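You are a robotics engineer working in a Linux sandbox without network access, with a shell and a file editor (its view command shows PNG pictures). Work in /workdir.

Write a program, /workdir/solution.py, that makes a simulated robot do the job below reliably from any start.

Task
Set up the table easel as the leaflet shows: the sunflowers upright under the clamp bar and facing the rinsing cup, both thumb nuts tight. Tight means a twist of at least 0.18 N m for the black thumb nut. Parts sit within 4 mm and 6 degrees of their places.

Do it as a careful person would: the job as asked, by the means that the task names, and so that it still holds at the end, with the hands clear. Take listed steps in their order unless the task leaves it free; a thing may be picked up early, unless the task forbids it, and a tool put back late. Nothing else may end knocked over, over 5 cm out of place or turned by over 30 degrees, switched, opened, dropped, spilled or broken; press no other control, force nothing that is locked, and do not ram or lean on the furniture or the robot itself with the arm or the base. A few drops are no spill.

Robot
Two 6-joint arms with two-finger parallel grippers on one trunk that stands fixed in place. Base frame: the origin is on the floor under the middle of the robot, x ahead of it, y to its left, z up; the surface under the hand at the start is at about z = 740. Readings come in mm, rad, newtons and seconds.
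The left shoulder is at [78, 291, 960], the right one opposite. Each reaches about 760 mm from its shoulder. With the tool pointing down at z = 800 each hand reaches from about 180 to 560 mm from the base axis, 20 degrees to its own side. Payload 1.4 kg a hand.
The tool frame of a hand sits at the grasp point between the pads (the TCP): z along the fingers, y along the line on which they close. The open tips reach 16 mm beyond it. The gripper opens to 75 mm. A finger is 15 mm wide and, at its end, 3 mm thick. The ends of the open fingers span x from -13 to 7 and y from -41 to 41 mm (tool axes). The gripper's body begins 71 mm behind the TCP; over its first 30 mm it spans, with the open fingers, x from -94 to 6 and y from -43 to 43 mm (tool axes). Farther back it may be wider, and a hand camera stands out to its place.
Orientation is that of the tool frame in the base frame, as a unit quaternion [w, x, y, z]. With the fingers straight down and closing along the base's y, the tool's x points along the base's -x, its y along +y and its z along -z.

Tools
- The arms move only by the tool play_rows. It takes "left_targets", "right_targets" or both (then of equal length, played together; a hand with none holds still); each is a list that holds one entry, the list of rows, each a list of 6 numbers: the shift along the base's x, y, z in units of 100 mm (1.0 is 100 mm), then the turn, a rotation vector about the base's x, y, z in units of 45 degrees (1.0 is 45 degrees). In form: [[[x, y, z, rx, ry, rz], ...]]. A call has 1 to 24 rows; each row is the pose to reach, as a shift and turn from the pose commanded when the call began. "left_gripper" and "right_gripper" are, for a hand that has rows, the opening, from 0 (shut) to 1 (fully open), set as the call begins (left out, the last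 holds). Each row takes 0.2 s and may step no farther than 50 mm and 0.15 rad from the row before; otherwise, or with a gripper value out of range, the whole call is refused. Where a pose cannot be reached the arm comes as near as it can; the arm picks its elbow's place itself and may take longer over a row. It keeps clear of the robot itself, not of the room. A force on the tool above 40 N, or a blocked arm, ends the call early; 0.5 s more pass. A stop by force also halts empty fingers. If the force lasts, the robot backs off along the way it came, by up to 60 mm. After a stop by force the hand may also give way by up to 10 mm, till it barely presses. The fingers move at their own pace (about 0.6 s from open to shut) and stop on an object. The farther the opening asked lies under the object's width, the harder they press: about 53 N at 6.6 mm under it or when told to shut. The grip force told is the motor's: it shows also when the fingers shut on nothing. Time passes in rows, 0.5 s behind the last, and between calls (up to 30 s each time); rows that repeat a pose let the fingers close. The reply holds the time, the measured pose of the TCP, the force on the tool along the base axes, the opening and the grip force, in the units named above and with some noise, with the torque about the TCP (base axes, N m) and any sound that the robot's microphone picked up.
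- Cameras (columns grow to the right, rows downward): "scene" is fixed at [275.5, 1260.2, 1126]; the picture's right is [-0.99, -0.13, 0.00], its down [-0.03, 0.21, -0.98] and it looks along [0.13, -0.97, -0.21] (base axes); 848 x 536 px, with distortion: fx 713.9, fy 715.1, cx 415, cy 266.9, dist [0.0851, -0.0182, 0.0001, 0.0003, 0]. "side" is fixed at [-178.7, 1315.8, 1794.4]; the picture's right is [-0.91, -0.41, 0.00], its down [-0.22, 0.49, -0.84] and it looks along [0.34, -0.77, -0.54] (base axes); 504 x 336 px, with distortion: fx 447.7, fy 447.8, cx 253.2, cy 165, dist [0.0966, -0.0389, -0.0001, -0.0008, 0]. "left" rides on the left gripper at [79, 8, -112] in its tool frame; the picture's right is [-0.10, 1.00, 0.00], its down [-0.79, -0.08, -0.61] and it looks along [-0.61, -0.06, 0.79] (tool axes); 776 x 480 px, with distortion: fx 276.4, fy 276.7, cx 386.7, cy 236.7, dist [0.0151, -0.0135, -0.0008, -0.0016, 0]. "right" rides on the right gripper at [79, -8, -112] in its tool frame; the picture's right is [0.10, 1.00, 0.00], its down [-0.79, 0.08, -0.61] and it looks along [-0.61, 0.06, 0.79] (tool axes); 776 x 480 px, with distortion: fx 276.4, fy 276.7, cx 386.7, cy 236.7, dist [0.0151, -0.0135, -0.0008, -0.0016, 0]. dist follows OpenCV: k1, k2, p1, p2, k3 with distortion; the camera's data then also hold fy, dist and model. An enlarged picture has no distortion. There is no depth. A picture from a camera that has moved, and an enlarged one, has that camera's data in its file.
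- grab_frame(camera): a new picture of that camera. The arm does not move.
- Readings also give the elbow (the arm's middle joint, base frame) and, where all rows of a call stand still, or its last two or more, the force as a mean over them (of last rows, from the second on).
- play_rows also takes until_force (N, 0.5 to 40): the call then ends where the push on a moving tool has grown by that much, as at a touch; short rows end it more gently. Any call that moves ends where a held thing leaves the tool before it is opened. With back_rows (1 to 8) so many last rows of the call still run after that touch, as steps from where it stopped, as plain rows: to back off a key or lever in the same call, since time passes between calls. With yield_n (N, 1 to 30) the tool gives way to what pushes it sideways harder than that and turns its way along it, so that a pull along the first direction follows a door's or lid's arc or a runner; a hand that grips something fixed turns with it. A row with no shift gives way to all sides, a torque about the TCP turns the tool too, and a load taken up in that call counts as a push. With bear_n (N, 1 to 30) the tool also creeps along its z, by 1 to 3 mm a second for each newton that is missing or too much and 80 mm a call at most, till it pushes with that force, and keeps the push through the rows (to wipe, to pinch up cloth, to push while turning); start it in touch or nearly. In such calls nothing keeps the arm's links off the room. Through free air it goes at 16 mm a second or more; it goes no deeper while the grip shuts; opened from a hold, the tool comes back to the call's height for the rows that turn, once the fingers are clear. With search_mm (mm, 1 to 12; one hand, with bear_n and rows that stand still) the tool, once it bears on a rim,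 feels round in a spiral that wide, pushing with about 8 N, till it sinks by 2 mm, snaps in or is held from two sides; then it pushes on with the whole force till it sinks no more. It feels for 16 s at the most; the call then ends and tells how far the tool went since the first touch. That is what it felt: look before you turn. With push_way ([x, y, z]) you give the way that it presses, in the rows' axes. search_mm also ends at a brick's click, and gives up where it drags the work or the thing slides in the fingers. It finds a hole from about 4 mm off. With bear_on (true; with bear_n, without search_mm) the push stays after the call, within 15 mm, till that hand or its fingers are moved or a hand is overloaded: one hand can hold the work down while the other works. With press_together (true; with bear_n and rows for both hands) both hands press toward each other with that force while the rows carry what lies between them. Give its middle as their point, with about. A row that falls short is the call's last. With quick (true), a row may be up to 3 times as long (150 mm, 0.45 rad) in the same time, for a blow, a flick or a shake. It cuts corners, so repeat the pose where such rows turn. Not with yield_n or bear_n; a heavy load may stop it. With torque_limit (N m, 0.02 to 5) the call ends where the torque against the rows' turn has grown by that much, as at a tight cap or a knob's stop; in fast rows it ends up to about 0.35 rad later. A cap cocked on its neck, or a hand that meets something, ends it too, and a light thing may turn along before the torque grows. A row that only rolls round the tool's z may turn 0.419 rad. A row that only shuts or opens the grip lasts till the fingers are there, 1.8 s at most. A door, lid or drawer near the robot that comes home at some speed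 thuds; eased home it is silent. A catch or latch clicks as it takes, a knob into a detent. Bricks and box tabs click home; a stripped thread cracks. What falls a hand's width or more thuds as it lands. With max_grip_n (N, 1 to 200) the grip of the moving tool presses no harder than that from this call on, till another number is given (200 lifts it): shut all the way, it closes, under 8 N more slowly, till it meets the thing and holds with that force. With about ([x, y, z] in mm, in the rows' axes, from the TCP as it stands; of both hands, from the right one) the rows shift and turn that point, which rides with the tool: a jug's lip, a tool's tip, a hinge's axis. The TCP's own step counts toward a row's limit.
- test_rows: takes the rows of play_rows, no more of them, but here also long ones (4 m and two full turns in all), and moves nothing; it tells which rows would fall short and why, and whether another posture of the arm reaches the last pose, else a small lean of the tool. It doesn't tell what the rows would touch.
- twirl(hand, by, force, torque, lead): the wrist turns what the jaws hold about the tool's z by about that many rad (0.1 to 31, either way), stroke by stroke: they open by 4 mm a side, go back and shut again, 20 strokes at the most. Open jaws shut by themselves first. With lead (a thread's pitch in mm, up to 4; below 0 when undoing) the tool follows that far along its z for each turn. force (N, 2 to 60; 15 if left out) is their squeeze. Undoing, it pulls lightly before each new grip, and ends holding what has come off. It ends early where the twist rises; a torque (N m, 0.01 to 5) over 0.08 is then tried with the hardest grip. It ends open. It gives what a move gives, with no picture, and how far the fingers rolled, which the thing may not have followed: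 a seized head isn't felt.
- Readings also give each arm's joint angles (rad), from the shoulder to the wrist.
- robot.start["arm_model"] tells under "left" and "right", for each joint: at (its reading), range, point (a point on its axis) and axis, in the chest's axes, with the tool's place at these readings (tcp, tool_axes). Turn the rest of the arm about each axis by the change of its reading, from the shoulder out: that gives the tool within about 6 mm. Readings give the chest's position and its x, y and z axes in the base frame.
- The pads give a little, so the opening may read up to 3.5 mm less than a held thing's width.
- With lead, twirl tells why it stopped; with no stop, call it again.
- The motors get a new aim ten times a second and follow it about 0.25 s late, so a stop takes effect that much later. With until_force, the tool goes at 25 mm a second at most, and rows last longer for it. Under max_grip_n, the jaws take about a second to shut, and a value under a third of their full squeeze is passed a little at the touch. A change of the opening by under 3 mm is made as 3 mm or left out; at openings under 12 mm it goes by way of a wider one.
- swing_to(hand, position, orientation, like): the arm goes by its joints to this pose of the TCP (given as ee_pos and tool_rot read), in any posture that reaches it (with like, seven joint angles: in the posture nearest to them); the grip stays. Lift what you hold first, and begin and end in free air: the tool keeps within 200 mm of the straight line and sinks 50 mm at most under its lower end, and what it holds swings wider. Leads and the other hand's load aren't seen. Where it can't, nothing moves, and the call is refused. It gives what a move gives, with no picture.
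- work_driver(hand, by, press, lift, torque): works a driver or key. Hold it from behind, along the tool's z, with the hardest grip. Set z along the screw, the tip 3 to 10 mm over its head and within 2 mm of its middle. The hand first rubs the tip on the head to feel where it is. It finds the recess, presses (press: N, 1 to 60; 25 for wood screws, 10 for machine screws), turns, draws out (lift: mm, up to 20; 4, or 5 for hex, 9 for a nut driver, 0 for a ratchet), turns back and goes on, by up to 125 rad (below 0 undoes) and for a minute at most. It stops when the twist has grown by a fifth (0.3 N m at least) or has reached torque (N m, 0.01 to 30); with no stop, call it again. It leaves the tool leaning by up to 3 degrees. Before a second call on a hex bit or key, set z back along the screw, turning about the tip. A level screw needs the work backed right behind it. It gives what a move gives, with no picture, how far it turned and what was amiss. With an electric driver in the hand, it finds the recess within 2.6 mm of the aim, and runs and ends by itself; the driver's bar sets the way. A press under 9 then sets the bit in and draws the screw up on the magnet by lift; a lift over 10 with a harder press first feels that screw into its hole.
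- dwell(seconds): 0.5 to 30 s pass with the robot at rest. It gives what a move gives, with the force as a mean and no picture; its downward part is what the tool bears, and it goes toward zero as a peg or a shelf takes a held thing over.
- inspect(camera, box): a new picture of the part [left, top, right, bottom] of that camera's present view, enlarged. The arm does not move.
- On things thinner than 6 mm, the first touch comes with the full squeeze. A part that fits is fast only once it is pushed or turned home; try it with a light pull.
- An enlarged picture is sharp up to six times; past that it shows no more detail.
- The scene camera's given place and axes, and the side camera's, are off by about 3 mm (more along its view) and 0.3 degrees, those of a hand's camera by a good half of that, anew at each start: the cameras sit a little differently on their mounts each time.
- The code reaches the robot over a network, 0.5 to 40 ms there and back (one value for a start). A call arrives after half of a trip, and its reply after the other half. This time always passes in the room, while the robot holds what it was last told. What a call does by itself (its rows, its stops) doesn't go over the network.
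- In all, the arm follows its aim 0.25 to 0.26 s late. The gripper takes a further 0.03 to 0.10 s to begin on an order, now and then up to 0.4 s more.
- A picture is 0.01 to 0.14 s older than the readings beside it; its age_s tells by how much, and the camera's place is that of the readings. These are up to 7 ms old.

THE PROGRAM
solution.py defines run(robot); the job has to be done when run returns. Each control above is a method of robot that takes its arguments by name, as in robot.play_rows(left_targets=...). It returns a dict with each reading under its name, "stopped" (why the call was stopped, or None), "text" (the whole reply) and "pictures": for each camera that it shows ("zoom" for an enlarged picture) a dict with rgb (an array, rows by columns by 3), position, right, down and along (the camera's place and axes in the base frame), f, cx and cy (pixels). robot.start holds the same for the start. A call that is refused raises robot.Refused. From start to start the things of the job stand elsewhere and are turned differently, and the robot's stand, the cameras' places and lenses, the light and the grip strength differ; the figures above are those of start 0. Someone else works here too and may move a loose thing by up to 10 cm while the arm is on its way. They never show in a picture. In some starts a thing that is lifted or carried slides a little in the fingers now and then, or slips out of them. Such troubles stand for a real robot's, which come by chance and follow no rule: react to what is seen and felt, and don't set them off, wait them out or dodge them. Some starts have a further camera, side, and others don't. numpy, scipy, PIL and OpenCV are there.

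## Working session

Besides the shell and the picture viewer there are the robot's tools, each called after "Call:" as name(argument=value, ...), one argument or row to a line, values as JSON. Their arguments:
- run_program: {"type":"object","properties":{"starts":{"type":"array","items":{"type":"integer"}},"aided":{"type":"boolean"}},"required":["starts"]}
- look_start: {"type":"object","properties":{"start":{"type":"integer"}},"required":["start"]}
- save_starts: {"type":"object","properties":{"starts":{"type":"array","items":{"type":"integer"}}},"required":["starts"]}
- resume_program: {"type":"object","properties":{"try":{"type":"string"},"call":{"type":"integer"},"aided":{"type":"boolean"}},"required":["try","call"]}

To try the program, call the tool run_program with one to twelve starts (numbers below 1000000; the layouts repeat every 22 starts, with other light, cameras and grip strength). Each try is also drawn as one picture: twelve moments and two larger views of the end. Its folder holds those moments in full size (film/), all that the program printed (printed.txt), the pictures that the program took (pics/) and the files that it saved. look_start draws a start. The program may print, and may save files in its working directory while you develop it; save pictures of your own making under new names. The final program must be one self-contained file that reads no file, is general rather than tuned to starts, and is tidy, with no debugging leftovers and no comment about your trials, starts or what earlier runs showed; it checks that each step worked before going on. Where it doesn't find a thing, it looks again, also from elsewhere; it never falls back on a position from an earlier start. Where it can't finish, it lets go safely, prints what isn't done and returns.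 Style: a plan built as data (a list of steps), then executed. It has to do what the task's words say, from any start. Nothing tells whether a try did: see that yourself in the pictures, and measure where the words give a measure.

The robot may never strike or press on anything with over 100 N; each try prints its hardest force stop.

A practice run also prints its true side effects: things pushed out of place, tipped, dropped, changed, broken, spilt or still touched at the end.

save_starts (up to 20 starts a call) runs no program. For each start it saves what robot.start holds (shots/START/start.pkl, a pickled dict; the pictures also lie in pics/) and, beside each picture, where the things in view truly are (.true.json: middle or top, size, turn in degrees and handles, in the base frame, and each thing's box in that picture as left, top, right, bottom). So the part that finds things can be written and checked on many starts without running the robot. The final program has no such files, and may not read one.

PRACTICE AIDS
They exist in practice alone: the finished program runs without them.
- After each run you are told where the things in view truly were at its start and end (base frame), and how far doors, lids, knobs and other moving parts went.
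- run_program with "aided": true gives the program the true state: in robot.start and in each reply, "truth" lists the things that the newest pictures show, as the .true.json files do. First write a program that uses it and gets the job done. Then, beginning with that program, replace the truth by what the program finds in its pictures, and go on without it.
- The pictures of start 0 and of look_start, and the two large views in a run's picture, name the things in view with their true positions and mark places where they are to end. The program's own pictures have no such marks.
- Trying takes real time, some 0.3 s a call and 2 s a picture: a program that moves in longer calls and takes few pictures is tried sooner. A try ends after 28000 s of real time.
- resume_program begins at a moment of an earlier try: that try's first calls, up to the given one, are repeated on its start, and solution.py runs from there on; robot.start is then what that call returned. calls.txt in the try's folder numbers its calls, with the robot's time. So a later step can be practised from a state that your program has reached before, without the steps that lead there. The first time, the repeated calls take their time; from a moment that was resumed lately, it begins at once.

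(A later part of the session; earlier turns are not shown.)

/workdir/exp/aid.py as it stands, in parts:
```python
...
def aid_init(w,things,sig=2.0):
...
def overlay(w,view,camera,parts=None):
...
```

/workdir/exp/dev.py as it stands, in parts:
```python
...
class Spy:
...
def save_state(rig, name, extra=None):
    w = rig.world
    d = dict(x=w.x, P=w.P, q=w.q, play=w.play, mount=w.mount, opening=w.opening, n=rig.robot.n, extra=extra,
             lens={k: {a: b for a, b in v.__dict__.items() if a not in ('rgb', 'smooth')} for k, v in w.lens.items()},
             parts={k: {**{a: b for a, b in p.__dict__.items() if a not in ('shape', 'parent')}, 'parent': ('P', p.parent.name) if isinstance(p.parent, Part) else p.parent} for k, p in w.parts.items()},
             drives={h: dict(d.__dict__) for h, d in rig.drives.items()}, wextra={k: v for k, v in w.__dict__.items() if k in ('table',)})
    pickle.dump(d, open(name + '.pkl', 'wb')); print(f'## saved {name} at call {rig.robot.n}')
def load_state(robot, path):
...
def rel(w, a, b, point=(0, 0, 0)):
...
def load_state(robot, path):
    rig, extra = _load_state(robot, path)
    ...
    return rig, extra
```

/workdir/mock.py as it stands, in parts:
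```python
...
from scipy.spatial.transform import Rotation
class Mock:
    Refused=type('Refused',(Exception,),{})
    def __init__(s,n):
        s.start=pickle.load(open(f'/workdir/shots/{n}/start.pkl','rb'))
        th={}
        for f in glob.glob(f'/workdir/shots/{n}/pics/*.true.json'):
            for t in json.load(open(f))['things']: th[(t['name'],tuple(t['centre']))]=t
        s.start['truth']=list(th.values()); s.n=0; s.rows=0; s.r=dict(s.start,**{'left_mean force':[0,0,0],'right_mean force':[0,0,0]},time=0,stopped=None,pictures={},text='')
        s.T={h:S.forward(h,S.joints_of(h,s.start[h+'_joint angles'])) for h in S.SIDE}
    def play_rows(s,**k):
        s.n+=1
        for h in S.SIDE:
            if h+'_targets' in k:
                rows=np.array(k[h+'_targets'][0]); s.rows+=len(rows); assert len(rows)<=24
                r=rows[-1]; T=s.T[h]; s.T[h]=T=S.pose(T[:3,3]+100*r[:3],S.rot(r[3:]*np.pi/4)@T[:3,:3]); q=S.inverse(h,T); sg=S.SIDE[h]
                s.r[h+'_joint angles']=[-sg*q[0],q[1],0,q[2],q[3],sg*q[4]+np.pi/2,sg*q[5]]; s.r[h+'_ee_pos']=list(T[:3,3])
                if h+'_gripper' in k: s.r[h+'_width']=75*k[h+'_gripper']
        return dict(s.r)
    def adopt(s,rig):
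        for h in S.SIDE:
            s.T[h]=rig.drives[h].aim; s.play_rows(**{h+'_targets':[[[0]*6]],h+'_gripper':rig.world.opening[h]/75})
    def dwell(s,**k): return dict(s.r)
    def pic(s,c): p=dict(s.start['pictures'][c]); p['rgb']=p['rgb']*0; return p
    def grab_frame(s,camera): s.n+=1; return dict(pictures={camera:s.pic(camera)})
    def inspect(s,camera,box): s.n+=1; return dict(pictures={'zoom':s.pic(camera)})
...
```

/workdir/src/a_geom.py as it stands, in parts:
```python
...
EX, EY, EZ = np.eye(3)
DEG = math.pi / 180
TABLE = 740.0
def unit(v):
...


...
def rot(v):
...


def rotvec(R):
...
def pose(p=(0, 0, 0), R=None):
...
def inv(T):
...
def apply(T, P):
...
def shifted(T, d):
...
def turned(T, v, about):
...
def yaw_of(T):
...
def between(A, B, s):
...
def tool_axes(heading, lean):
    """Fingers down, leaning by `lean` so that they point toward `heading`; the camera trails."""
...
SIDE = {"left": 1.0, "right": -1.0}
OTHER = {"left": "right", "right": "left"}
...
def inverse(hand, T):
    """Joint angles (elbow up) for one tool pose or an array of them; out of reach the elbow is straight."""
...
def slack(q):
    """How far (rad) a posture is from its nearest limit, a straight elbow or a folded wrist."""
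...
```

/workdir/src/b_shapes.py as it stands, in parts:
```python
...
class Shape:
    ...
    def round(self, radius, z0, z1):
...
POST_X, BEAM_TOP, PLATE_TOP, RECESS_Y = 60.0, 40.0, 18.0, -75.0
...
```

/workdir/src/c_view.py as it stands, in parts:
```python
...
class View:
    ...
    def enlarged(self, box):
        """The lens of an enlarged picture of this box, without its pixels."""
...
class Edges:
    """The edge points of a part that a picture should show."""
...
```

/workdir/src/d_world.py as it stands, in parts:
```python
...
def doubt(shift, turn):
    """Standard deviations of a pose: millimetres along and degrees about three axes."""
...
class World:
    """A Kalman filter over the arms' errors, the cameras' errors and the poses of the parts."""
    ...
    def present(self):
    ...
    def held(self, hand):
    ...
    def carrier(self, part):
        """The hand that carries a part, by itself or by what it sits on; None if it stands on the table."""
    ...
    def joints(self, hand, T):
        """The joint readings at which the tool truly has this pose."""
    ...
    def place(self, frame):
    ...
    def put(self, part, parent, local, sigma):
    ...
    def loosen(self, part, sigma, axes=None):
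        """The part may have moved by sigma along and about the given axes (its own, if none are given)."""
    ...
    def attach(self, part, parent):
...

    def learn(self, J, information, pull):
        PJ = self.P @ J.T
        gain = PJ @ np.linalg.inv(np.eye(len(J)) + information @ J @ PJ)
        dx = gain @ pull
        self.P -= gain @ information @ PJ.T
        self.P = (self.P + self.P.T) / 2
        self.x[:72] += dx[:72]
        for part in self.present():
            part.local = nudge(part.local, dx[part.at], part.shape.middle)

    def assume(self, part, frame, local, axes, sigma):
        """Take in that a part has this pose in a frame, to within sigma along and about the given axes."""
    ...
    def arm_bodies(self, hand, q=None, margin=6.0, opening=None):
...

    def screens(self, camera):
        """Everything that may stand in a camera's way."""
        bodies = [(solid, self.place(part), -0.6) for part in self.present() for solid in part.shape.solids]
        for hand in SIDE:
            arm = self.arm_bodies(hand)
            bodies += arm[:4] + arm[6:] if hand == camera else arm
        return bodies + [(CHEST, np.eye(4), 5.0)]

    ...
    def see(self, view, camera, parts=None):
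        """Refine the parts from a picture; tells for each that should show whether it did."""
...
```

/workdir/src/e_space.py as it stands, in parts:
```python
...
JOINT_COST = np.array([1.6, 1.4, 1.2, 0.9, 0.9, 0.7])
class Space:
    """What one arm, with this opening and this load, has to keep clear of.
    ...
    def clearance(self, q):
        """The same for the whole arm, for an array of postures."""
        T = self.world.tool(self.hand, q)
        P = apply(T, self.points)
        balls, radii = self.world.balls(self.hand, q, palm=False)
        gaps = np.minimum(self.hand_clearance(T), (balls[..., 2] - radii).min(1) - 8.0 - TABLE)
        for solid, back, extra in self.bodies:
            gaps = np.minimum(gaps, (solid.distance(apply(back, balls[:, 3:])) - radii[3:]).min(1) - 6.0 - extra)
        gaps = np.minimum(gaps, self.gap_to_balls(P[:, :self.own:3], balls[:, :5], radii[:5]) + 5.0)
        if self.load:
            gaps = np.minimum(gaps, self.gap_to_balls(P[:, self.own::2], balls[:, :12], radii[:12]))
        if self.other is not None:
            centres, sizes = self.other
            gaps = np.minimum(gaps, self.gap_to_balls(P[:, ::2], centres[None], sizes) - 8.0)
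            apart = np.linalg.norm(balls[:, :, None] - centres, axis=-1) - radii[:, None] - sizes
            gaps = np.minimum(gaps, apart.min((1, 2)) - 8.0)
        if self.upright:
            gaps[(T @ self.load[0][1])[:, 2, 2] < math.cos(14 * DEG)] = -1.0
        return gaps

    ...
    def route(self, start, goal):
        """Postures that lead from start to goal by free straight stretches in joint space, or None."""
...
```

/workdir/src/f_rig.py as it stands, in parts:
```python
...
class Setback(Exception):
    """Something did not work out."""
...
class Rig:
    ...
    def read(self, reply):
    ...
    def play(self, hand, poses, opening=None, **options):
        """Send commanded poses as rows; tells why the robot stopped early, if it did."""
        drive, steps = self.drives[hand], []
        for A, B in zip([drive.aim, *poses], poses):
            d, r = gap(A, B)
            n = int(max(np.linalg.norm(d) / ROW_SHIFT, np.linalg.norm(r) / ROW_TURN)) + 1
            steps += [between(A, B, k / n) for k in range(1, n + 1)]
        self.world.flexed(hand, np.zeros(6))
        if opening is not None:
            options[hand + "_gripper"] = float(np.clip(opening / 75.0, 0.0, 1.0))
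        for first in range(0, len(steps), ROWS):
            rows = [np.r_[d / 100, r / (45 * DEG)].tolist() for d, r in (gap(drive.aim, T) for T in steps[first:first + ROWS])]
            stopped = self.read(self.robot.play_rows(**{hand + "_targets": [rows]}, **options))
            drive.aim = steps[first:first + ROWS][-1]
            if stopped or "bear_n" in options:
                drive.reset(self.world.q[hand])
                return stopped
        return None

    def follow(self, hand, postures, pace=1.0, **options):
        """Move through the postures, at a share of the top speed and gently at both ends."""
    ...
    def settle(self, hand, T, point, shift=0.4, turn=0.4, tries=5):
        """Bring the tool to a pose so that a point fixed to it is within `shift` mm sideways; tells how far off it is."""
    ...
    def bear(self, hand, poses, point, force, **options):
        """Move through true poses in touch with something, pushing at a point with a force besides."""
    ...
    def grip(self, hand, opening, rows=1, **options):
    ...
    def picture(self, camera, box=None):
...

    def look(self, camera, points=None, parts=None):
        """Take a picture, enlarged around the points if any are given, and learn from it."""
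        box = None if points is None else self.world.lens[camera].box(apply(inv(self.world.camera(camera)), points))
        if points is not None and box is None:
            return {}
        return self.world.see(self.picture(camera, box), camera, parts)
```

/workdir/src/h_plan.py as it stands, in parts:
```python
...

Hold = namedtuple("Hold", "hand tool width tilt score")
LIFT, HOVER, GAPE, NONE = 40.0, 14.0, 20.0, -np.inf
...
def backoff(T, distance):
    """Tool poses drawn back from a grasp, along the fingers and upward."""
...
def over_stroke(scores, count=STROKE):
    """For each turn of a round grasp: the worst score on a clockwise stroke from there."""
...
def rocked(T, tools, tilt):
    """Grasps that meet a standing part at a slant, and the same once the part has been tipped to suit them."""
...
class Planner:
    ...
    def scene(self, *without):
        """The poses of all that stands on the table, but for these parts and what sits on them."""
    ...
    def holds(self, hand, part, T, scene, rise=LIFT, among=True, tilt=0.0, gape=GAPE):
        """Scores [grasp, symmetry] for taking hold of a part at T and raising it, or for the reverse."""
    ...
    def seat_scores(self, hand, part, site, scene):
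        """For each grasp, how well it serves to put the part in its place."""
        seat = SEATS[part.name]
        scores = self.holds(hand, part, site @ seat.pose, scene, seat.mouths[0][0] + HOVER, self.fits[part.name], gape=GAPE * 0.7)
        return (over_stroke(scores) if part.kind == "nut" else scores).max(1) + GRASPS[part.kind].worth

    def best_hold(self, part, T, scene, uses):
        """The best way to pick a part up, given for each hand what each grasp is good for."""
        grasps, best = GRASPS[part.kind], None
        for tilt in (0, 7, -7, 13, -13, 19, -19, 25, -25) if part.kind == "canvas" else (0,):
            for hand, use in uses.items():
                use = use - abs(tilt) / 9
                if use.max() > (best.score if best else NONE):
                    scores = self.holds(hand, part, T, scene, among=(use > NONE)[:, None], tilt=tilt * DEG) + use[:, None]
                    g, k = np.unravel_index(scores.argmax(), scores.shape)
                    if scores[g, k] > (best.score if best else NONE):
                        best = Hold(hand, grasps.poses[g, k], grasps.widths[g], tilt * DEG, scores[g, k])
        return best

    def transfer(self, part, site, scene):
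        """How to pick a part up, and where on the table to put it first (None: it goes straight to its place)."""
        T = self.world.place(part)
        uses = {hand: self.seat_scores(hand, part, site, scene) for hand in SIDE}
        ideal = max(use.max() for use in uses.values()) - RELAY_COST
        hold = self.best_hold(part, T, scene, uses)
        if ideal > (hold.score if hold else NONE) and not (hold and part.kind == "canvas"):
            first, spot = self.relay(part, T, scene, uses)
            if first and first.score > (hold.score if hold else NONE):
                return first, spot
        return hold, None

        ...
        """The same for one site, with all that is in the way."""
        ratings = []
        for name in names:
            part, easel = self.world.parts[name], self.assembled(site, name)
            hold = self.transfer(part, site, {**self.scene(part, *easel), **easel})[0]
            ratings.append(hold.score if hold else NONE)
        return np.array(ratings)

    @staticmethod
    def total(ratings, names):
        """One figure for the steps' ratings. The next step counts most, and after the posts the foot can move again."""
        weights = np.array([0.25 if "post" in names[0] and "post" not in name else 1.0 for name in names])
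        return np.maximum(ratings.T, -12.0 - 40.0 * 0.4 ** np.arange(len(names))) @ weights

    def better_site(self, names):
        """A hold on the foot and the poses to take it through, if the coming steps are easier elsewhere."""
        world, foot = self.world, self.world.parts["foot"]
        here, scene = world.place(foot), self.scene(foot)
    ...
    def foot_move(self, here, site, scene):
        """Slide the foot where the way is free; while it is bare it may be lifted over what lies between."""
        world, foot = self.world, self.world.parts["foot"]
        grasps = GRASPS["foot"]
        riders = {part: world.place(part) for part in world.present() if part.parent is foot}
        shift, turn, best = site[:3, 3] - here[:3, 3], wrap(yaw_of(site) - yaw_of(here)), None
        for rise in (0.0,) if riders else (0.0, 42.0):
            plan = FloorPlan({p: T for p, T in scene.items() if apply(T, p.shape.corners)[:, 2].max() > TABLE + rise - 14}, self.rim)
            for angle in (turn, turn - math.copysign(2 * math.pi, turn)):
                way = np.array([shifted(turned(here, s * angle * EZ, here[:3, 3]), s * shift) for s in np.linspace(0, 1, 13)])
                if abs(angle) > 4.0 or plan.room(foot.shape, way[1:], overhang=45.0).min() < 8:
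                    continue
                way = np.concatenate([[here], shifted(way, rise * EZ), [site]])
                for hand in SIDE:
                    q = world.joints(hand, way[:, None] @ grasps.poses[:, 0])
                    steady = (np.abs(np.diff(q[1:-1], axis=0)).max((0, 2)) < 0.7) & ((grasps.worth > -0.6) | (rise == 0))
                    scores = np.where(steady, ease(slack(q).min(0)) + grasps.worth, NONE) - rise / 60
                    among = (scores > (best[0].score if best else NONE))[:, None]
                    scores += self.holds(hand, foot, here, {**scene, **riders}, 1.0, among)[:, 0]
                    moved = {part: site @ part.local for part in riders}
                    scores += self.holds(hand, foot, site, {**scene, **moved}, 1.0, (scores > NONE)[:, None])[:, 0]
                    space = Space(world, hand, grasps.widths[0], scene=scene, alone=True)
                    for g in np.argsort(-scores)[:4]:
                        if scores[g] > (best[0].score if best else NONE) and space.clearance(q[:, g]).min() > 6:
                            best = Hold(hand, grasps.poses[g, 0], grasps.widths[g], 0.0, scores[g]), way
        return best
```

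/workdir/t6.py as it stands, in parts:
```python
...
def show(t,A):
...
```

```bash
cd /workdir && python3 - <<'EOF'
s=open('src/e_space.py').read()
old=s[s.index('        if self.other is not None:'):s.index('        if self.upright:\n')]
s=s.replace(old,'''        if self.other is not None:
            gaps = np.minimum(gaps, self.gap_to_other(q))
''')
s=s.replace('''    @staticmethod
    def gap_to_balls''','''    def gap_to_other(self, q):
        centres, sizes = self.other
        balls, radii = self.world.balls(self.hand, q, palm=False)
        links = (np.linalg.norm(balls[:, :, None] - centres, axis=-1) - radii[:, None] - sizes).min((1, 2))
        return np.minimum(links, self.gap_to_balls(apply(self.world.tool(self.hand, q), self.points[::2]), centres[None], sizes)) - 8.0

    @staticmethod
    def gap_to_balls''')
open('src/e_space.py','w').write(s)

s=open('src/d_world.py').read()
s=s.replace('''    def learn(self, J''','''    def relabel(self, part, turn):
        """Give a symmetric part another of its equivalent frames."""
        A = np.kron(np.eye(2), turn[:3, :3].T)
        part.local = part.local @ turn
        self.P[part.at] = A @ self.P[part.at]
        self.P[:, part.at] = self.P[:, part.at] @ A.T

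    def learn(self, J''')
s=s.replace('''    def screens(self, camera):
        """Everything that may stand in a camera's way."""
        bodies = [(solid, self.place(part), -0.6) for part in self.present() for solid in part.shape.solids]
        for hand in SIDE:
            arm = self.arm_bodies(hand)
''','''    def screens(self, camera, q=None):
        """Everything that may stand in a camera's way; for a hand's camera, with that arm in posture q."""
        bodies = [(solid, self.place(part), -0.6) for part in self.present() for solid in part.shape.solids]
        for hand in SIDE:
            arm = self.arm_bodies(hand, q if hand == camera else None)
''')
open('src/d_world.py','w').write(s)

s=open('src/h_plan.py').read()
s=s.replace('"hand tool width tilt score"','"hand index tool width tilt score"').replace("Hold(hand, grasps.poses[g, k]","Hold(hand, g, grasps.poses[g, k]").replace("Hold(hand, grasps.poses[g, 0]","Hold(hand, g, grasps.poses[g, 0]")
s=s.replace('''        """For each grasp, how well it serves to put the part in its place."""''','''        """Scores [grasp, symmetry] for putting the part in its place."""''')
s=s.replace('''        return (over_stroke(scores) if part.kind == "nut" else scores).max(1) + GRASPS[part.kind].worth''','''        return (over_stroke(scores) if part.kind == "nut" else scores) + GRASPS[part.kind].worth[:, None]''')
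s=s.replace("uses = {hand: self.seat_scores(hand, part, site, scene) for hand in SIDE}","uses = {hand: self.seat_scores(hand, part, site, scene).max(1) for hand in SIDE}")
open('src/h_plan.py','w').write(s)

s=open('src/f_rig.py').read()
s=s.replace('''            if stopped or "bear_n" in options:''','''            if stopped:''')
s=s[:s.index('    def look(self')].rstrip()+'\n'
open('src/f_rig.py','w').write(s)
EOF
cat > src/i_sight.py <<'EOF'
# ---------------------------------------------------------------- keeping an eye on the parts

SEEN = 0.6


def around(point, radius):
    return np.asarray(point) + radius * np.vstack([np.eye(3), -np.eye(3)])


def aimed(eyes, target):
    """Camera poses [eye, roll] that show the target above the fingers."""
    along = unit(target - eyes)
    right = unit(np.cross(along, EZ) + 1e-6)
    C = np.tile(np.eye(4), (len(eyes), 1, 1))
    C[:, :3] = np.stack([right, np.cross(along, right), along, eyes], -1)
    rolls = [pose(R=rot(EZ * roll) @ rot(EY * pan) @ rot(-EX * dip))
             for roll in np.arange(12) * math.pi / 6 for pan, dip in ((0, 0.25), (0, 0.5), (0.5, 0.25), (-0.5, 0.25))]
    return C[:, None] @ np.array(rolls)


class Eyes:
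    def __init__(self, rig):
        self.rig, self.world = rig, rig.world
        self.fixed = [camera for camera in ("scene", "side") if camera in self.world.lens]

    def preview(self, camera, points, parts, q=None):
        """The box to enlarge around the points, and the edges of the parts that it should show."""
        world, lens = self.world, self.world.lens[camera]
        C = world.camera(camera) if q is None else world.tool(camera, q) @ world.mount[camera]
        box = lens.box(apply(inv(C), points))
        if box is None:
            return None, []
        view, bodies = lens.enlarged(box), world.screens(camera, q)
        return box, [Edges(view, C, part.shape, world.place(part), bodies) for part in parts]

    def watch(self, parts, cameras, points=None):
        """Look at the parts and refine their poses; returns those that should have shown and did not."""
        world, views = self.world, []
        if points is None:
            points = np.vstack([around(apply(world.place(p), p.shape.middle), p.shape.radius + 25) for p in parts])
        best = {}
        for camera in cameras:
            box, edges = self.preview(camera, points, parts)
            if any(len(e) >= 14 for e in edges):
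                views.append((self.rig.picture(camera, box), camera))
                for name, fit in world.see(*views[-1]).items():
                    best[name] = max(best.get(name, 0.0), fit.found)
        return [part for part in parts if best.get(part.name, 1.0) < SEEN and not self.search(part, views)]

    def search(self, part, views):
        """Look for a part in these pictures a little way from where it was expected."""
        world, P = self.world, self.world.P.copy()
        for size in (4.0, 10.0):
            if isinstance(part.parent, str):
                world.loosen(part, doubt((size, 0.5, size), (1, 1.5 * size, 1)), world.tool(part.parent) @ pose(PAD))
            else:
                middle = pose(apply(world.place(part), part.shape.middle))
                world.loosen(part, doubt(size, size / 2) if part.parent else doubt((size, size, 0), (0, 0, size / 2)), middle)
            fits = [world.fit(view, camera, part)[1] for view, camera in views]
            ranks = [fit.support * (fit.found > 0.7) if fit else 0.0 for fit in fits]
            if max(ranks) > 5:
                for k in np.argsort(ranks)[::-1]:
                    world.see(*views[k], [part])
                return True
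            world.P = P.copy()
        return False

    def information(self, camera, points, held, bases, q=None):
        """What a picture would tell of the held part's pose against the bases', about the middle of the points."""
        doubts, edges = [], self.preview(camera, points, [held] + bases, q)[1]
        for group in (slice(0, 1), slice(1, None)):
            H = np.diag(doubt(10.0, 10.0) ** -2)
            for part, e in list(zip([held] + bases, edges))[group]:
                lever = apply(self.world.place(part), part.shape.middle) - points.mean(0)
                G = np.hstack([e.gradient[:, :3], e.gradient[:, 3:] + np.cross(lever, e.gradient[:, :3])])
                H = H + G.T @ (G * (e.share / e.noise ** 2)[:, None])
            doubts.append(np.linalg.inv(H))
        return np.linalg.inv(sum(doubts) + np.diag(doubt(0.1, 0.05) ** 2))

    def viewpoints(self, hand, target, distances, heights, keep_clear=()):
        """Postures, the easiest for each place, in which a hand's camera faces a target."""
        world = self.world
        eyes = np.array([target + d * np.array([math.cos(a) * math.cos(e), math.sin(a) * math.cos(e), math.sin(e)])
                         for d in distances for e in np.array(heights) * DEG for a in np.arange(18) * math.pi / 9])
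        q = world.joints(hand, aimed(eyes, target) @ inv(world.mount[hand]))
        scores = np.minimum(slack(q), 0.25) - 0.02 * np.linalg.norm((q - world.q[hand]) * JOINT_COST, axis=-1)
        q = q[np.arange(len(q))[:, None], np.argsort(-scores, axis=1)[:, :3]].reshape(-1, 6)
        space = Space(world, hand, world.opening[hand])
        covers = [space.other] + [world.balls(OTHER[hand], posture) for posture in keep_clear]
        space.other = tuple(np.concatenate(column) for column in zip(*covers))
        good = slack(q) > 0.08
        if good.any():
            good[good] = space.clearance(q[good]) > 28
        good = good.reshape(-1, 3)
        return q.reshape(-1, 3, 6)[good.any(1), good.argmax(1)[good.any(1)]]

    def best_viewpoints(self, hand, points, held, bases, keep_clear):
        """Postures for the free hand from which it sees best how the held part stands to the bases."""
        q = self.viewpoints(hand, points.mean(0), (230, 330), (0, 20, 45), keep_clear)
        known = sum(self.information(camera, points, held, bases) for camera in self.fixed + [OTHER[hand]]) / 2
        weights = np.array([1.0, 1.0, 0.3, 600.0, 600.0, 0.0 if held.kind in ("nut", "cup") else 3000.0])
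        q = q[::1 + len(q) // 40]
        errors = [np.diag(np.linalg.inv(known + self.information(hand, points, held, bases, posture))) @ weights for posture in q]
        return q[np.argsort(errors)[:3]]
EOF
cat > src/j_hands.py <<'EOF'
# ---------------------------------------------------------------- handling the parts

GRIP = dict(cup=18.0, canvas=30.0)
PARKED = {hand: inverse(hand, pose((205, 500 * s, 975), tool_axes(0.95 * s, 0.25))) for hand, s in SIDE.items()}


class Hands:
    def __init__(self, rig, eyes, planner):
        self.rig, self.eyes, self.planner, self.world = rig, eyes, planner, rig.world
        self.foot, self.grips = self.world.parts["foot"], {}

    def space(self, hand, opening=0.0):
        world = self.world
        load = [part for part in world.present() if world.carrier(part) == hand]
        return Space(world, hand, max(opening, world.opening[hand]), upright=any(part.kind == "cup" for part in load),
                     load=[(part.shape, inv(world.tool(hand)) @ world.place(part)) for part in load])

    def check(self, hand, stopped):
        """Raise if the held part is gone or the move was cut short."""
        part = self.world.held(hand)
        if part and self.world.opening[hand] < self.grips[hand].width - 6:
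            self.lose(part)
            raise Setback(f"the {part.kind} slipped out of the fingers")
        if stopped:
            raise Setback(f"the {hand} arm stopped: {stopped}")

    def lose(self, part):
        for other in self.world.present():
            if other.parent is part:
                self.lose(other)
        part.parent = part.local = None
        part.fitted = False

    def confirm(self, parts, cameras, points=None):
        missing = self.eyes.watch(parts, cameras, points)
        if missing:
            raise Setback(f"the {missing[0].kind} is not where it was expected")

    # Through free air

    def travel(self, hand, q, opening=None, then=()):
        """Go to a posture; the other arm first gets out of its way, and of the postures that follow."""
        space = self.space(hand, opening or 0.0)
        way = space.route(self.world.q[hand], q) if space.gap_to_other(np.array([q, *then])).min() > 25 else None
        if way is None and not np.allclose(self.world.q[OTHER[hand]], PARKED[OTHER[hand]], atol=0.1):
            self.park(OTHER[hand])
            way = self.space(hand, opening or 0.0).route(self.world.q[hand], q)
        self.go(hand, way, opening)

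    def go(self, hand, way, opening=None):
        if way is None:
            raise Setback(f"the {hand} arm has no free way")
        for q in way[1:]:
            self.check(hand, self.rig.follow(hand, [q], 0.7 if self.world.held(hand) else 1.0, opening=opening))

    def park(self, hand):
        self.go(hand, self.space(hand).route(self.world.q[hand], PARKED[hand]))

    def slide(self, hand, *targets, **options):
        self.check(hand, self.rig.slide(hand, *targets, **options))

    # Taking and letting go

    def pads(self, hand):
        return self.world.tool(hand) @ pose(PAD)

    def grasp(self, part, hold):
        """Go to a part, looking at it on the way, and shut the fingers on it."""
        world, hand, before = self.world, hold.hand, self.world.place(part)

        def aim(distance):
            T = world.place(part)
            if np.linalg.norm(apply(T, part.shape.corners) - apply(before, part.shape.corners), axis=1).max() > 18:
                raise Setback(f"the {part.kind} has moved")
            return backoff(rocked(T, T @ hold.tool, hold.tilt)[0], distance)

        opening = min(hold.width + (GAPE + 40 * abs(hold.tilt) if part.parent is None else 0.7 * GAPE), 75.0)
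        self.travel(hand, world.joints(hand, aim(55.0)), opening, then=[world.joints(hand, aim(0.0))])
        self.confirm([part], [hand, "scene"])
        self.slide(hand, aim(20.0))
        self.confirm([part], [hand], around(apply(aim(0.0), PAD), 90))
        self.slide(hand, aim(10.0), aim(1.5), pace=0.3)
        self.rig.settle(hand, aim(0.0), apply(aim(0.0), PAD), 1.2, 1.2, 3)
        if hold.tilt:
            T = world.place(part)
            self.rig.bear(hand, [between(aim(0.0), rocked(T, T @ hold.tool, hold.tilt)[1], s) for s in np.linspace(0.1, 1, 10)],
                          T[:3, 3], np.zeros(3), opening=0.0, max_grip_n=6.0)
            part.local = turned(T, T[:3, 0] * hold.tilt, T[:3, 3])
            world.loosen(part, doubt(3.0, 4.0))
        self.shut(part, hold)

    def shut(self, part, hold):
        world, hand = self.world, hold.hand
        self.rig.grip(hand, 0.0, max_grip_n=GRIP.get(part.kind, 200.0))
        if not -5.0 < world.opening[hand] - hold.width < 2.5:
            self.rig.grip(hand, min(hold.width + GAPE, 75.0))
            self.withdraw(hand)
            raise Setback(f"the fingers did not get hold of the {part.kind}")
        self.grips[hand], part.fitted = hold, False
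        world.attach(part, hand)
        world.loosen(part, doubt((0.7, 2.0, 0.7), (1.5, 1.0, 1.5)), self.pads(hand))
        world.assume(part, hand, inv(hold.tool), self.pads(hand), doubt((30, 0.3, 30), (0.4, 30, 0.3)))

    def review(self, hand, cameras, size, points=None, others=()):
        """Look how the held part sits; it may have slid between the pads by about `size` mm or degrees."""
        part = self.world.held(hand)
        self.world.loosen(part, doubt((size, 0.05, size), (0.1, size, 0.1)), self.pads(hand))
        self.confirm([part, *others], cameras, points)

    def pick(self, part, hold):
        self.grasp(part, hold)
        up = self.world.place(part)[:3, 2] if hold.tilt else EZ
        T = self.world.tool(hold.hand)
        self.slide(hold.hand, shifted(T, 18 * up), shifted(T, 18 * up + (LIFT - 18) * EZ), pace=0.3)
        self.review(hold.hand, [hold.hand, "scene"], 2.0)

    def release(self, hand, parent):
        """Ease the push, open the fingers and draw back."""
        world, part = self.world, self.world.held(hand)
        self.rig.bear(hand, [world.tool(hand)], world.tool(hand)[:3, 3], np.zeros(3))
        self.rig.grip(hand, min(self.grips[hand].width + 0.7 * GAPE, 75.0))
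        world.attach(part, parent)
        world.loosen(part, doubt(1.0, 1.0))
        self.withdraw(hand)
        return part

    def withdraw(self, hand):
        T = self.world.tool(hand)
        ways = [backoff(T, 55.0), shifted(T, -55 * T[:3, 2]), shifted(T, 55 * EZ), backoff(T, 28.0), shifted(T, -28 * T[:3, 2])]
        q = self.world.joints(hand, np.array([[between(T, B, s) for s in (0.15, 0.3, 0.6, 1.0)] for B in ways]))
        gaps = self.space(hand).clearance(q.reshape(-1, 6)).reshape(len(ways), -1)
        scores = np.minimum(gaps.min(1), 4.0) + 0.1 * np.minimum(gaps[:, -1], 20.0) + 100 * np.minimum(slack(q).min(1), 0.0)
        self.slide(hand, ways[np.argmax(scores - 0.1 * np.arange(len(ways)))], pace=0.35)

    def orient(self, hand, scores):
        """Give the held part the one of its equivalent frames that scores best where it is going."""
        part, hold = self.world.held(hand), self.grips[hand]
        if scores[hold.index].max() == NONE:
            raise Setback(f"the {part.kind} cannot be taken to its place as it is held")
        tool = GRASPS[part.kind].poses[hold.index, scores[hold.index].argmax()]
        self.world.relabel(part, hold.tool @ inv(tool))
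        self.grips[hand] = hold._replace(tool=tool)

    def put_down(self, hand, spot):
        """Set the held part on the table."""
        world, part = self.world, self.world.held(hand)
        only = (np.arange(len(GRASPS[part.kind].worth)) == self.grips[hand].index)[:, None]
        self.orient(hand, self.planner.holds(hand, part, spot, self.planner.scene(), among=only))
        self.travel(hand, world.joints(hand, shifted(spot, LIFT * EZ) @ inv(part.local)), then=[world.joints(hand, spot @ inv(part.local))])
        self.review(hand, [hand, "scene"], 3.0)
        self.slide(hand, shifted(spot, 7 * EZ) @ inv(part.local), pace=0.4)
        self.rig.settle(hand, shifted(spot, 5 * EZ) @ inv(part.local), spot[:3, 3], 1.5, 0.8, 2)
        self.touch_down(hand, spot)
        self.let_stand(hand, spot)

    def touch_down(self, hand, spot):
        part = self.world.held(hand)
        for _ in range(10):
            height = self.world.place(part)[2, 3] - spot[2, 3]
            self.check(hand, self.rig.bear(hand, [shifted(spot, (height - k) * EZ) @ inv(part.local) for k in (1.5, 3.0)],
                                           spot[:3, 3], -1.0 * EZ * (height < 2)))
            now = self.world.place(part)[2, 3] - spot[2, 3]
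            if now < -4 or now < 1.5 and height - now < 1.0:
                break

    def let_stand(self, hand, spot):
        """Let go of a part that stands on the table as `spot` does, and look where it is."""
        world, part = self.world, self.release(hand, None)
        T, middle = world.place(part), pose(apply(world.place(part), part.shape.middle))
        level = turned(spot, rotvec(T[:3, :3] @ spot[:3, :3].T) * EZ, spot[:3, 3])
        level[:2, 3] += (middle[:3, 3] - apply(level, part.shape.middle))[:2]
        world.put(part, None, level, np.zeros(6))
        world.loosen(part, doubt((3, 3, 0.05), (0.02, 0.02, 2)), middle)
        self.confirm([part], [hand, "scene"])

    def move_foot(self, hold, way):
        world, hand = self.world, hold.hand
        self.travel(hand, world.joints(hand, backoff(way[0] @ hold.tool, 55.0)), then=world.joints(hand, way @ hold.tool))
        self.grasp(self.foot, hold)
        lifted = way[1, 2, 3] > TABLE + 1
        targets = [shifted(T, (2.0 if k < len(way) - 2 or not lifted else 8.0) * EZ) @ inv(self.foot.local) for k, T in enumerate(way[1:])]
        self.slide(hand, *targets, pace=0.35)
        if lifted:
            self.review(hand, [hand, "scene"], 3.0)
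        self.touch_down(hand, way[-1])
        self.let_stand(hand, way[-1])

    # Fitting a part

    def seat(self, part, height=0.0):
        """The pose that a part should have at a height above its place, going by what it rests on."""
        world, seat, site = self.world, SEATS[part.name], self.world.place(self.foot)
        T = site @ shifted(seat.pose, height * EZ)
        if seat.bases == ("foot",):
            return T
        moves = [world.place(world.parts[name]) @ inv(site @ SEATS[name].pose) for name in seat.bases]
        if len(moves) == 1:
            return moves[0] @ T
        a, b = (apply(move @ T, x * EX) for move, x in zip(moves, (-POST_X, POST_X)))
        return pose((a + b) / 2, rot(EZ * np.cross(T[:3, 0], unit(b - a))[2]) @ T[:3, :3])

    def height(self, part):
        return (inv(self.seat(part)) @ self.world.place(part))[2, 3]

    def misfit(self, part, height=None):
        """How far (mm) and how askew (degrees) a part is from the line to its place, or from one height on it."""
        D = inv(self.seat(part, self.height(part) if height is None else height)) @ self.world.place(part)
        turn = math.acos(min(D[2, 2], 1.0)) if part.kind in ("nut", "cup") else np.linalg.norm(rotvec(D[:3, :3]))
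        return np.linalg.norm(D[:3, 3]), turn / DEG

    def aim(self, part, height, sideways=(0, 0), yaw=0.0):
        return self.seat(part, height) @ pose((*sideways, 0), rot(EZ * yaw)) @ inv(part.local)

    def focus(self, part, height):
        """Points around the spot where a part meets what it goes on."""
        half = np.clip(part.shape.hi[0] + 25, 50, 110)
        return apply(self.seat(part, height), [(x, y, z) for x in (-half, half) for y in (-40, 40) for z in (-55, 60)])

    def bases(self, part):
        return [self.world.parts[name] for name in SEATS[part.name].bases]

    def examine(self, hand, part, size):
        """Look from all sides how the held part stands to its place; either may have moved by about `size`."""
        self.world.loosen(self.foot, doubt((size, size, 0.05), (0.1 * size, 0.1 * size, size / 2)))
        self.review(hand, self.eyes.fixed[:1] + [OTHER[hand], hand] + self.eyes.fixed[1:], size,
                    self.focus(part, self.height(part)), self.bases(part))

    def bring(self, hand):
        """Carry the held part over its place, with the other hand's camera set to watch."""
        world, part = self.world, self.world.held(hand)
        self.orient(hand, self.planner.seat_scores(hand, part, world.place(self.foot), self.planner.scene()))
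        top = SEATS[part.name].mouths[0][0]
        down = world.joints(hand, np.array([self.aim(part, top + HOVER), self.aim(part, top / 2), self.aim(part, 0.0)]))
        if slack(down).min() < 0:
            raise Setback(f"the {part.kind} cannot be taken to its place as it is held")
        higher = [q for q in world.joints(hand, np.array([self.aim(part, top + h) for h in (32, 24)])) if slack(q) > 0.02]
        self.travel(hand, (higher + [down[0]])[0], then=down)
        self.station(OTHER[hand], part, down)
        self.examine(hand, part, 3.0)

    def station(self, hand, part, keep_clear):
        points = self.focus(part, SEATS[part.name].mouths[0][0] - 10)
        for q in self.eyes.best_viewpoints(hand, points, part, self.bases(part), keep_clear):
            way = self.space(hand).route(self.world.q[hand], q)
            if way:
                return self.go(hand, way)

    def align(self, hand, part, mouth, play):
        """Stop just above an opening and set the part over it."""
        if self.height(part) > mouth + 7:
            self.slide(hand, self.aim(part, mouth + 7), pace=0.3)
        self.examine(hand, part, 0.7)
        self.rig.settle(hand, self.aim(part, mouth + 3.5), self.seat(part, mouth + 3.5)[:3, 3], play * 1.3, 0.5, 4)
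        self.check(hand, None)

    def sink(self, hand, part, end, step):
        """Lower the part to a height, working it round where it catches; tells whether it got there."""
        stalls = 0
        for _ in range(60):
            height = self.height(part)
            if height < end + 0.7 or stalls and end == 0 and height < 2.5:
                return True
            if stalls == 7:
                break
            goal = height - (2.5 if stalls else np.clip(height - end, 2.5, step))
            if stalls:
                angles, radius = np.arange(8) * math.pi / 4 * (-1) ** stalls, min(1.2 + 0.6 * stalls, 3.2)
                poses = [self.aim(part, goal, (radius * math.cos(a), radius * math.sin(a)), 0.4 * radius * DEG * math.sin(1.5 * a))
                         for a in angles]
            else:
                poses = [self.aim(part, h) for h in np.linspace(height, goal, 3)[1:-1]]
            self.check(hand, self.rig.bear(hand, poses + [self.aim(part, goal)], self.seat(part, height)[:3, 3], -min(stalls, 4) * EZ))
            stalls = stalls + 1 if height - self.height(part) < 0.3 * (height - goal) else 0
            if stalls in (3, 5):
                self.examine(hand, part, 1.5)
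        return False

    def insert(self, hand):
        part = self.world.held(hand)
        for mouth, play in SEATS[part.name].mouths:
            if self.height(part) > mouth - 4:
                if play:
                    self.align(hand, part, mouth, play)
                if not (self.sink(hand, part, mouth + 3, 10.0) and self.sink(hand, part, max(mouth - 5, 0), 2.5)):
                    raise Setback(f"the {part.kind} does not go in")
        if not self.sink(hand, part, 0, 10.0):
            raise Setback(f"the {part.kind} does not go all the way down")
        for force in (2.0, 5.0):
            self.check(hand, self.rig.bear(hand, [self.aim(part, self.height(part) - 2)] * 2, self.seat(part)[:3, 3], -force * EZ))

    def inspect(self, part, cameras):
        """Look whether a part that has been let go of sits in its place."""
        self.world.loosen(self.foot, doubt((1.5, 1.5, 0.05), (0.05, 0.05, 1.0)))
        self.confirm([self.foot, part], cameras, self.focus(part, 0.0))
        shift, turn = self.misfit(part, 0.0)
        part.fitted = shift < 2.5 and turn < 3.0
        if not part.fitted:
            raise Setback(f"the {part.kind} sits {shift:.0f} mm and {turn:.0f} degrees off its place")
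EOF
cat > exp/log.py <<'EOF'
import functools
_T0 = time.time()
def _desc(a):
    if isinstance(a, Part): return a.name
    if isinstance(a, Hold): return f"<{a.hand} pad {apply(a.tool, PAD).round()} z {a.tool[:3, 2].round(1)} tilt {a.tilt / DEG:.0f} s {a.score:.1f}>"
    if isinstance(a, np.ndarray): return f'({a[:3, 3].round()} {yaw_of(a) / DEG:.0f})' if a.shape == (4, 4) else f'arr{a.shape}'
    if isinstance(a, (list, tuple)): return '[' + ' '.join(map(_desc, a)) + ']'
    return f'{a:.2f}' if isinstance(a, float) else str(a)
RIG = [None]
def stamp():
    r = RIG[0]; return f"[{r.robot.n} {r.reply['time']:.0f}s {time.time() - _T0:.0f}r]"
def traced(cls, name, after=None, before=True):
    f = getattr(cls, name)
    @functools.wraps(f)
    def g(self, *a, **k):
        if before: print(stamp(), name, ' '.join(map(_desc, a)), flush=True)
        r = f(self, *a, **k)
        if after: after(self, r, *a, **k)
        return r
    setattr(cls, name, g)
HANDS = [None]
def state(hand):
    H = HANDS[0]; p = H.world.held(hand); r = H.rig.reply
    if not p or p.name not in SEATS: return ''
    try: h = H.height(p)
    except TypeError: return ''
    D = inv(H.seat(p, h)) @ H.world.place(p)
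    return f"h {h:.1f} d {D[:2, 3]} r {rotvec(D[:3, :3]) / DEG} F {np.array(r[hand + '_contact_force'])} M {np.array(r[hand + '_ft_torque'])}"
def inhand(hand):
    H = HANDS[0]; p = H.world.held(hand); D = pose(-PAD) @ p.local @ H.grips[hand].tool @ pose(PAD)
    return f"inhand {D[:3, 3]} {rotvec(D[:3, :3]) / DEG} foot {H.world.place(H.foot)[:2, 3]} {yaw_of(H.world.place(H.foot)) / DEG:.1f}"
for _n in ('grasp', 'put_down', 'move_foot', 'bring', 'align', 'sink', 'release', 'park', 'station'): traced(Hands, _n)
traced(Hands, 'shut', lambda s, r, p, h: print('   shut', s.world.opening[h.hand], s.rig.reply[h.hand + '_grasp_force']), False)
traced(Hands, 'review', lambda s, r, h, *a, **k: print('  ', inhand(h), state(h)[:45]), False)
traced(Hands, 'inspect', lambda s, r, p, c: print('   SEATED', p.name, np.array(s.misfit(p, 0.0)), rel(s.world, p, s.foot)), False)
traced(Rig, 'bear', lambda s, r, h, poses, point, force, **k: print(f'     bear {len(poses)} {-force[2]:.0f}N', state(h)), False)
traced(Rig, 'settle', lambda s, r, h, *a: print(f'     settle {r:.2f}', state(h)), False)
traced(Eyes, 'search', lambda s, r, p, v: print('     SEARCH', p.name, r), False)
KEEP = [True]
def _saw(w, r, view, camera, parts=None):
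    n = RIG[0].robot.n
    print(f'     see {n} {camera}', ' '.join(f'{k}:{f.found:.2f}' for k, f in r.items()))
    if KEEP[0]: cv2.imwrite(f'o{n:04d}.jpg', overlay(w, view, camera), [cv2.IMWRITE_JPEG_QUALITY, 85])
traced(World, 'see', _saw, False)
EOF
cat > exp/y1.py <<'EOF'
RESUME = None
UNTIL = 'nut1'
def run(robot):
    if RESUME: rig, extra = load_state(robot, RESUME); w = rig.world
    else:
        w = World(robot.start); rig = Rig(Spy(robot), w); aid_init(w, robot.start['truth'], 1.0)
    RIG[0] = rig; eyes, pl = Eyes(rig), Planner(w); H = HANDS[0] = Hands(rig, eyes, pl); foot = H.foot
    if RESUME: pl.rim, H.grips = extra[0], {k: Hold(*v) for k, v in extra[1].items()}
    else:
        pl.rim = np.vstack([apply(w.place(p), p.shape.corners) for p in w.present()])
        for c in eyes.fixed + list(SIDE): w.see(w.lens[c], c)
        print('known', [p.name for p in w.present()])
    def save(n): save_state(rig, n, (pl.rim, {k: tuple(v) for k, v in H.grips.items()}))
    names = list(SEATS)
    for i, name in enumerate(names):
        p = w.parts[name]
        if p.fitted: continue
        if name == UNTIL: break
        print('=====', name)
        if name in ('post1', 'ledge') and not world_holds(w):
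            m = pl.better_site(names[i:])
            if m: H.move_foot(*m)
        if not world_holds(w):
            for _ in range(3):
                hold, spot = pl.transfer(p, w.place(foot), pl.scene(p))
                H.pick(p, hold)
                if spot is None: break
                H.put_down(hold.hand, spot)
            H.bring(hold.hand); save('over_' + name)
        hand = p.parent
        H.insert(hand); H.release(hand, foot); H.inspect(p, ['scene', OTHER[hand], hand]); save(name)
def world_holds(w): return any(w.held(h) for h in SIDE)
EOF
python3 - <<'EOF'
s=open('/workdir/mock.py').read()
s=s.replace("s.r[h+'_width']=75*k[h+'_gripper']","s.r[h+'_width']=75*k[h+'_gripper'] or WIDTH[0]")
s=s.replace("class Mock:","""WIDTH=[0]
if hasattr(S,'Hands'):
    _shut=S.Hands.shut
    def shut(self,part,hold): WIDTH[0]=hold.width-0.8; return _shut(self,part,hold)
    S.Hands.shut=shut; S.World.see=lambda *a,**k:{}; S.FRICTION*=0.01
class Mock:""")
open('/workdir/mock.py','w').write(s)
EOF
export OMP_NUM_THREADS=1 OPENBLAS_NUM_THREADS=1; python3 build.py 2400 src/*.py exp/aid.py exp/dev.py exp/log.py exp/y1.py && timeout 200 python3 mock.py 2 2>&1 | grep -v "bear\|settle" | cut -c1-170 | tail -n 60
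```

```text
known ['foot', 'post1', 'post2', 'ledge', 'canvas', 'block', 'clamp', 'head', 'nut1', 'nut2', 'cup']
===== post1
[0 0s 10r] move_foot <right pad [ 0.  0. 32.] z [-0.6  0.  -0.8] tilt 0 s -0.9> arr(15, 4, 4)
[1 0s 10r] grasp foot <right pad [ 0.  0. 32.] z [-0.6  0.  -0.8] tilt 0 s -0.9>
   shut 43.2 0.1
[12 0s 10r] release right None
[17 0s 11r] grasp post1 <left pad [  0. -14. 105.] z [ 0.   1.  -0.2] tilt 0 s -1.2>
   shut 17.2 0.1
   inhand [-0.11 -0.    1.32] [ 0.   -0.01 -0.  ] foot [471.29  -2.09] -90.0 h 42.4 d [-133.02 -110.44] r [-90.01   3.15  
[27 0s 11r] bring left
[27 0s 11r] park right
[30 0s 11r] station right post1 arr(3, 6)
   inhand [-0.11 -0.    1.32] [ 0.   -0.01 -0.  ] foot [471.29  -2.09] -90.0 h 67.9 d [1.02 0.17] r [-0.04 -0.09 -0.16] F 
## saved over_post1 at call 35
[35 0s 11r] align left post1 36.00 0.50
   inhand [-0.11 -0.    1.32] [ 0.   -0.01 -0.  ] foot [471.29  -2.09] -90.0 h 43.6 d [0.19 0.2 ] r [ 0.06 -0.04 -0.  ] F 
[41 0s 11r] sink left post1 39.00 10.00
[41 0s 11r] sink left post1 31.00 2.50
[45 0s 11r] sink left post1 0 10.00
[50 0s 11r] release left foot
Traceback (most recent call last):
  File "/workdir/mock.py", line 37, in <module>
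    m=Mock(n); t=time.time(); S.run(m); print(n,m.n,m.rows,time.time()-t)
                              ~~~~~^^^
  File "/workdir/solution.py", line 1983, in run
    _run_inner(robot)
    ~~~~~~~~~~^^^^^^^
  File "/workdir/solution.py", line 1965, in run
    H.insert(hand); H.release(hand, foot); H.inspect(p, ['scene', OTHER[hand], hand]); save(name)
                                           ~~~~~~~~~^^^^^^^^^^^^^^^^^^^^^^^^^^^^^^^^^
  File "/workdir/solution.py", line 1905, in g
    r = f(self, *a, **k)
  File "/workdir/solution.py", line 1788, in inspect
    raise Setback(f"the {part.kind} sits {shift:.0f} mm and {turn:.0f} degrees off its place")
solution.Setback: the post sits 54 mm and 6 degrees off its place
```

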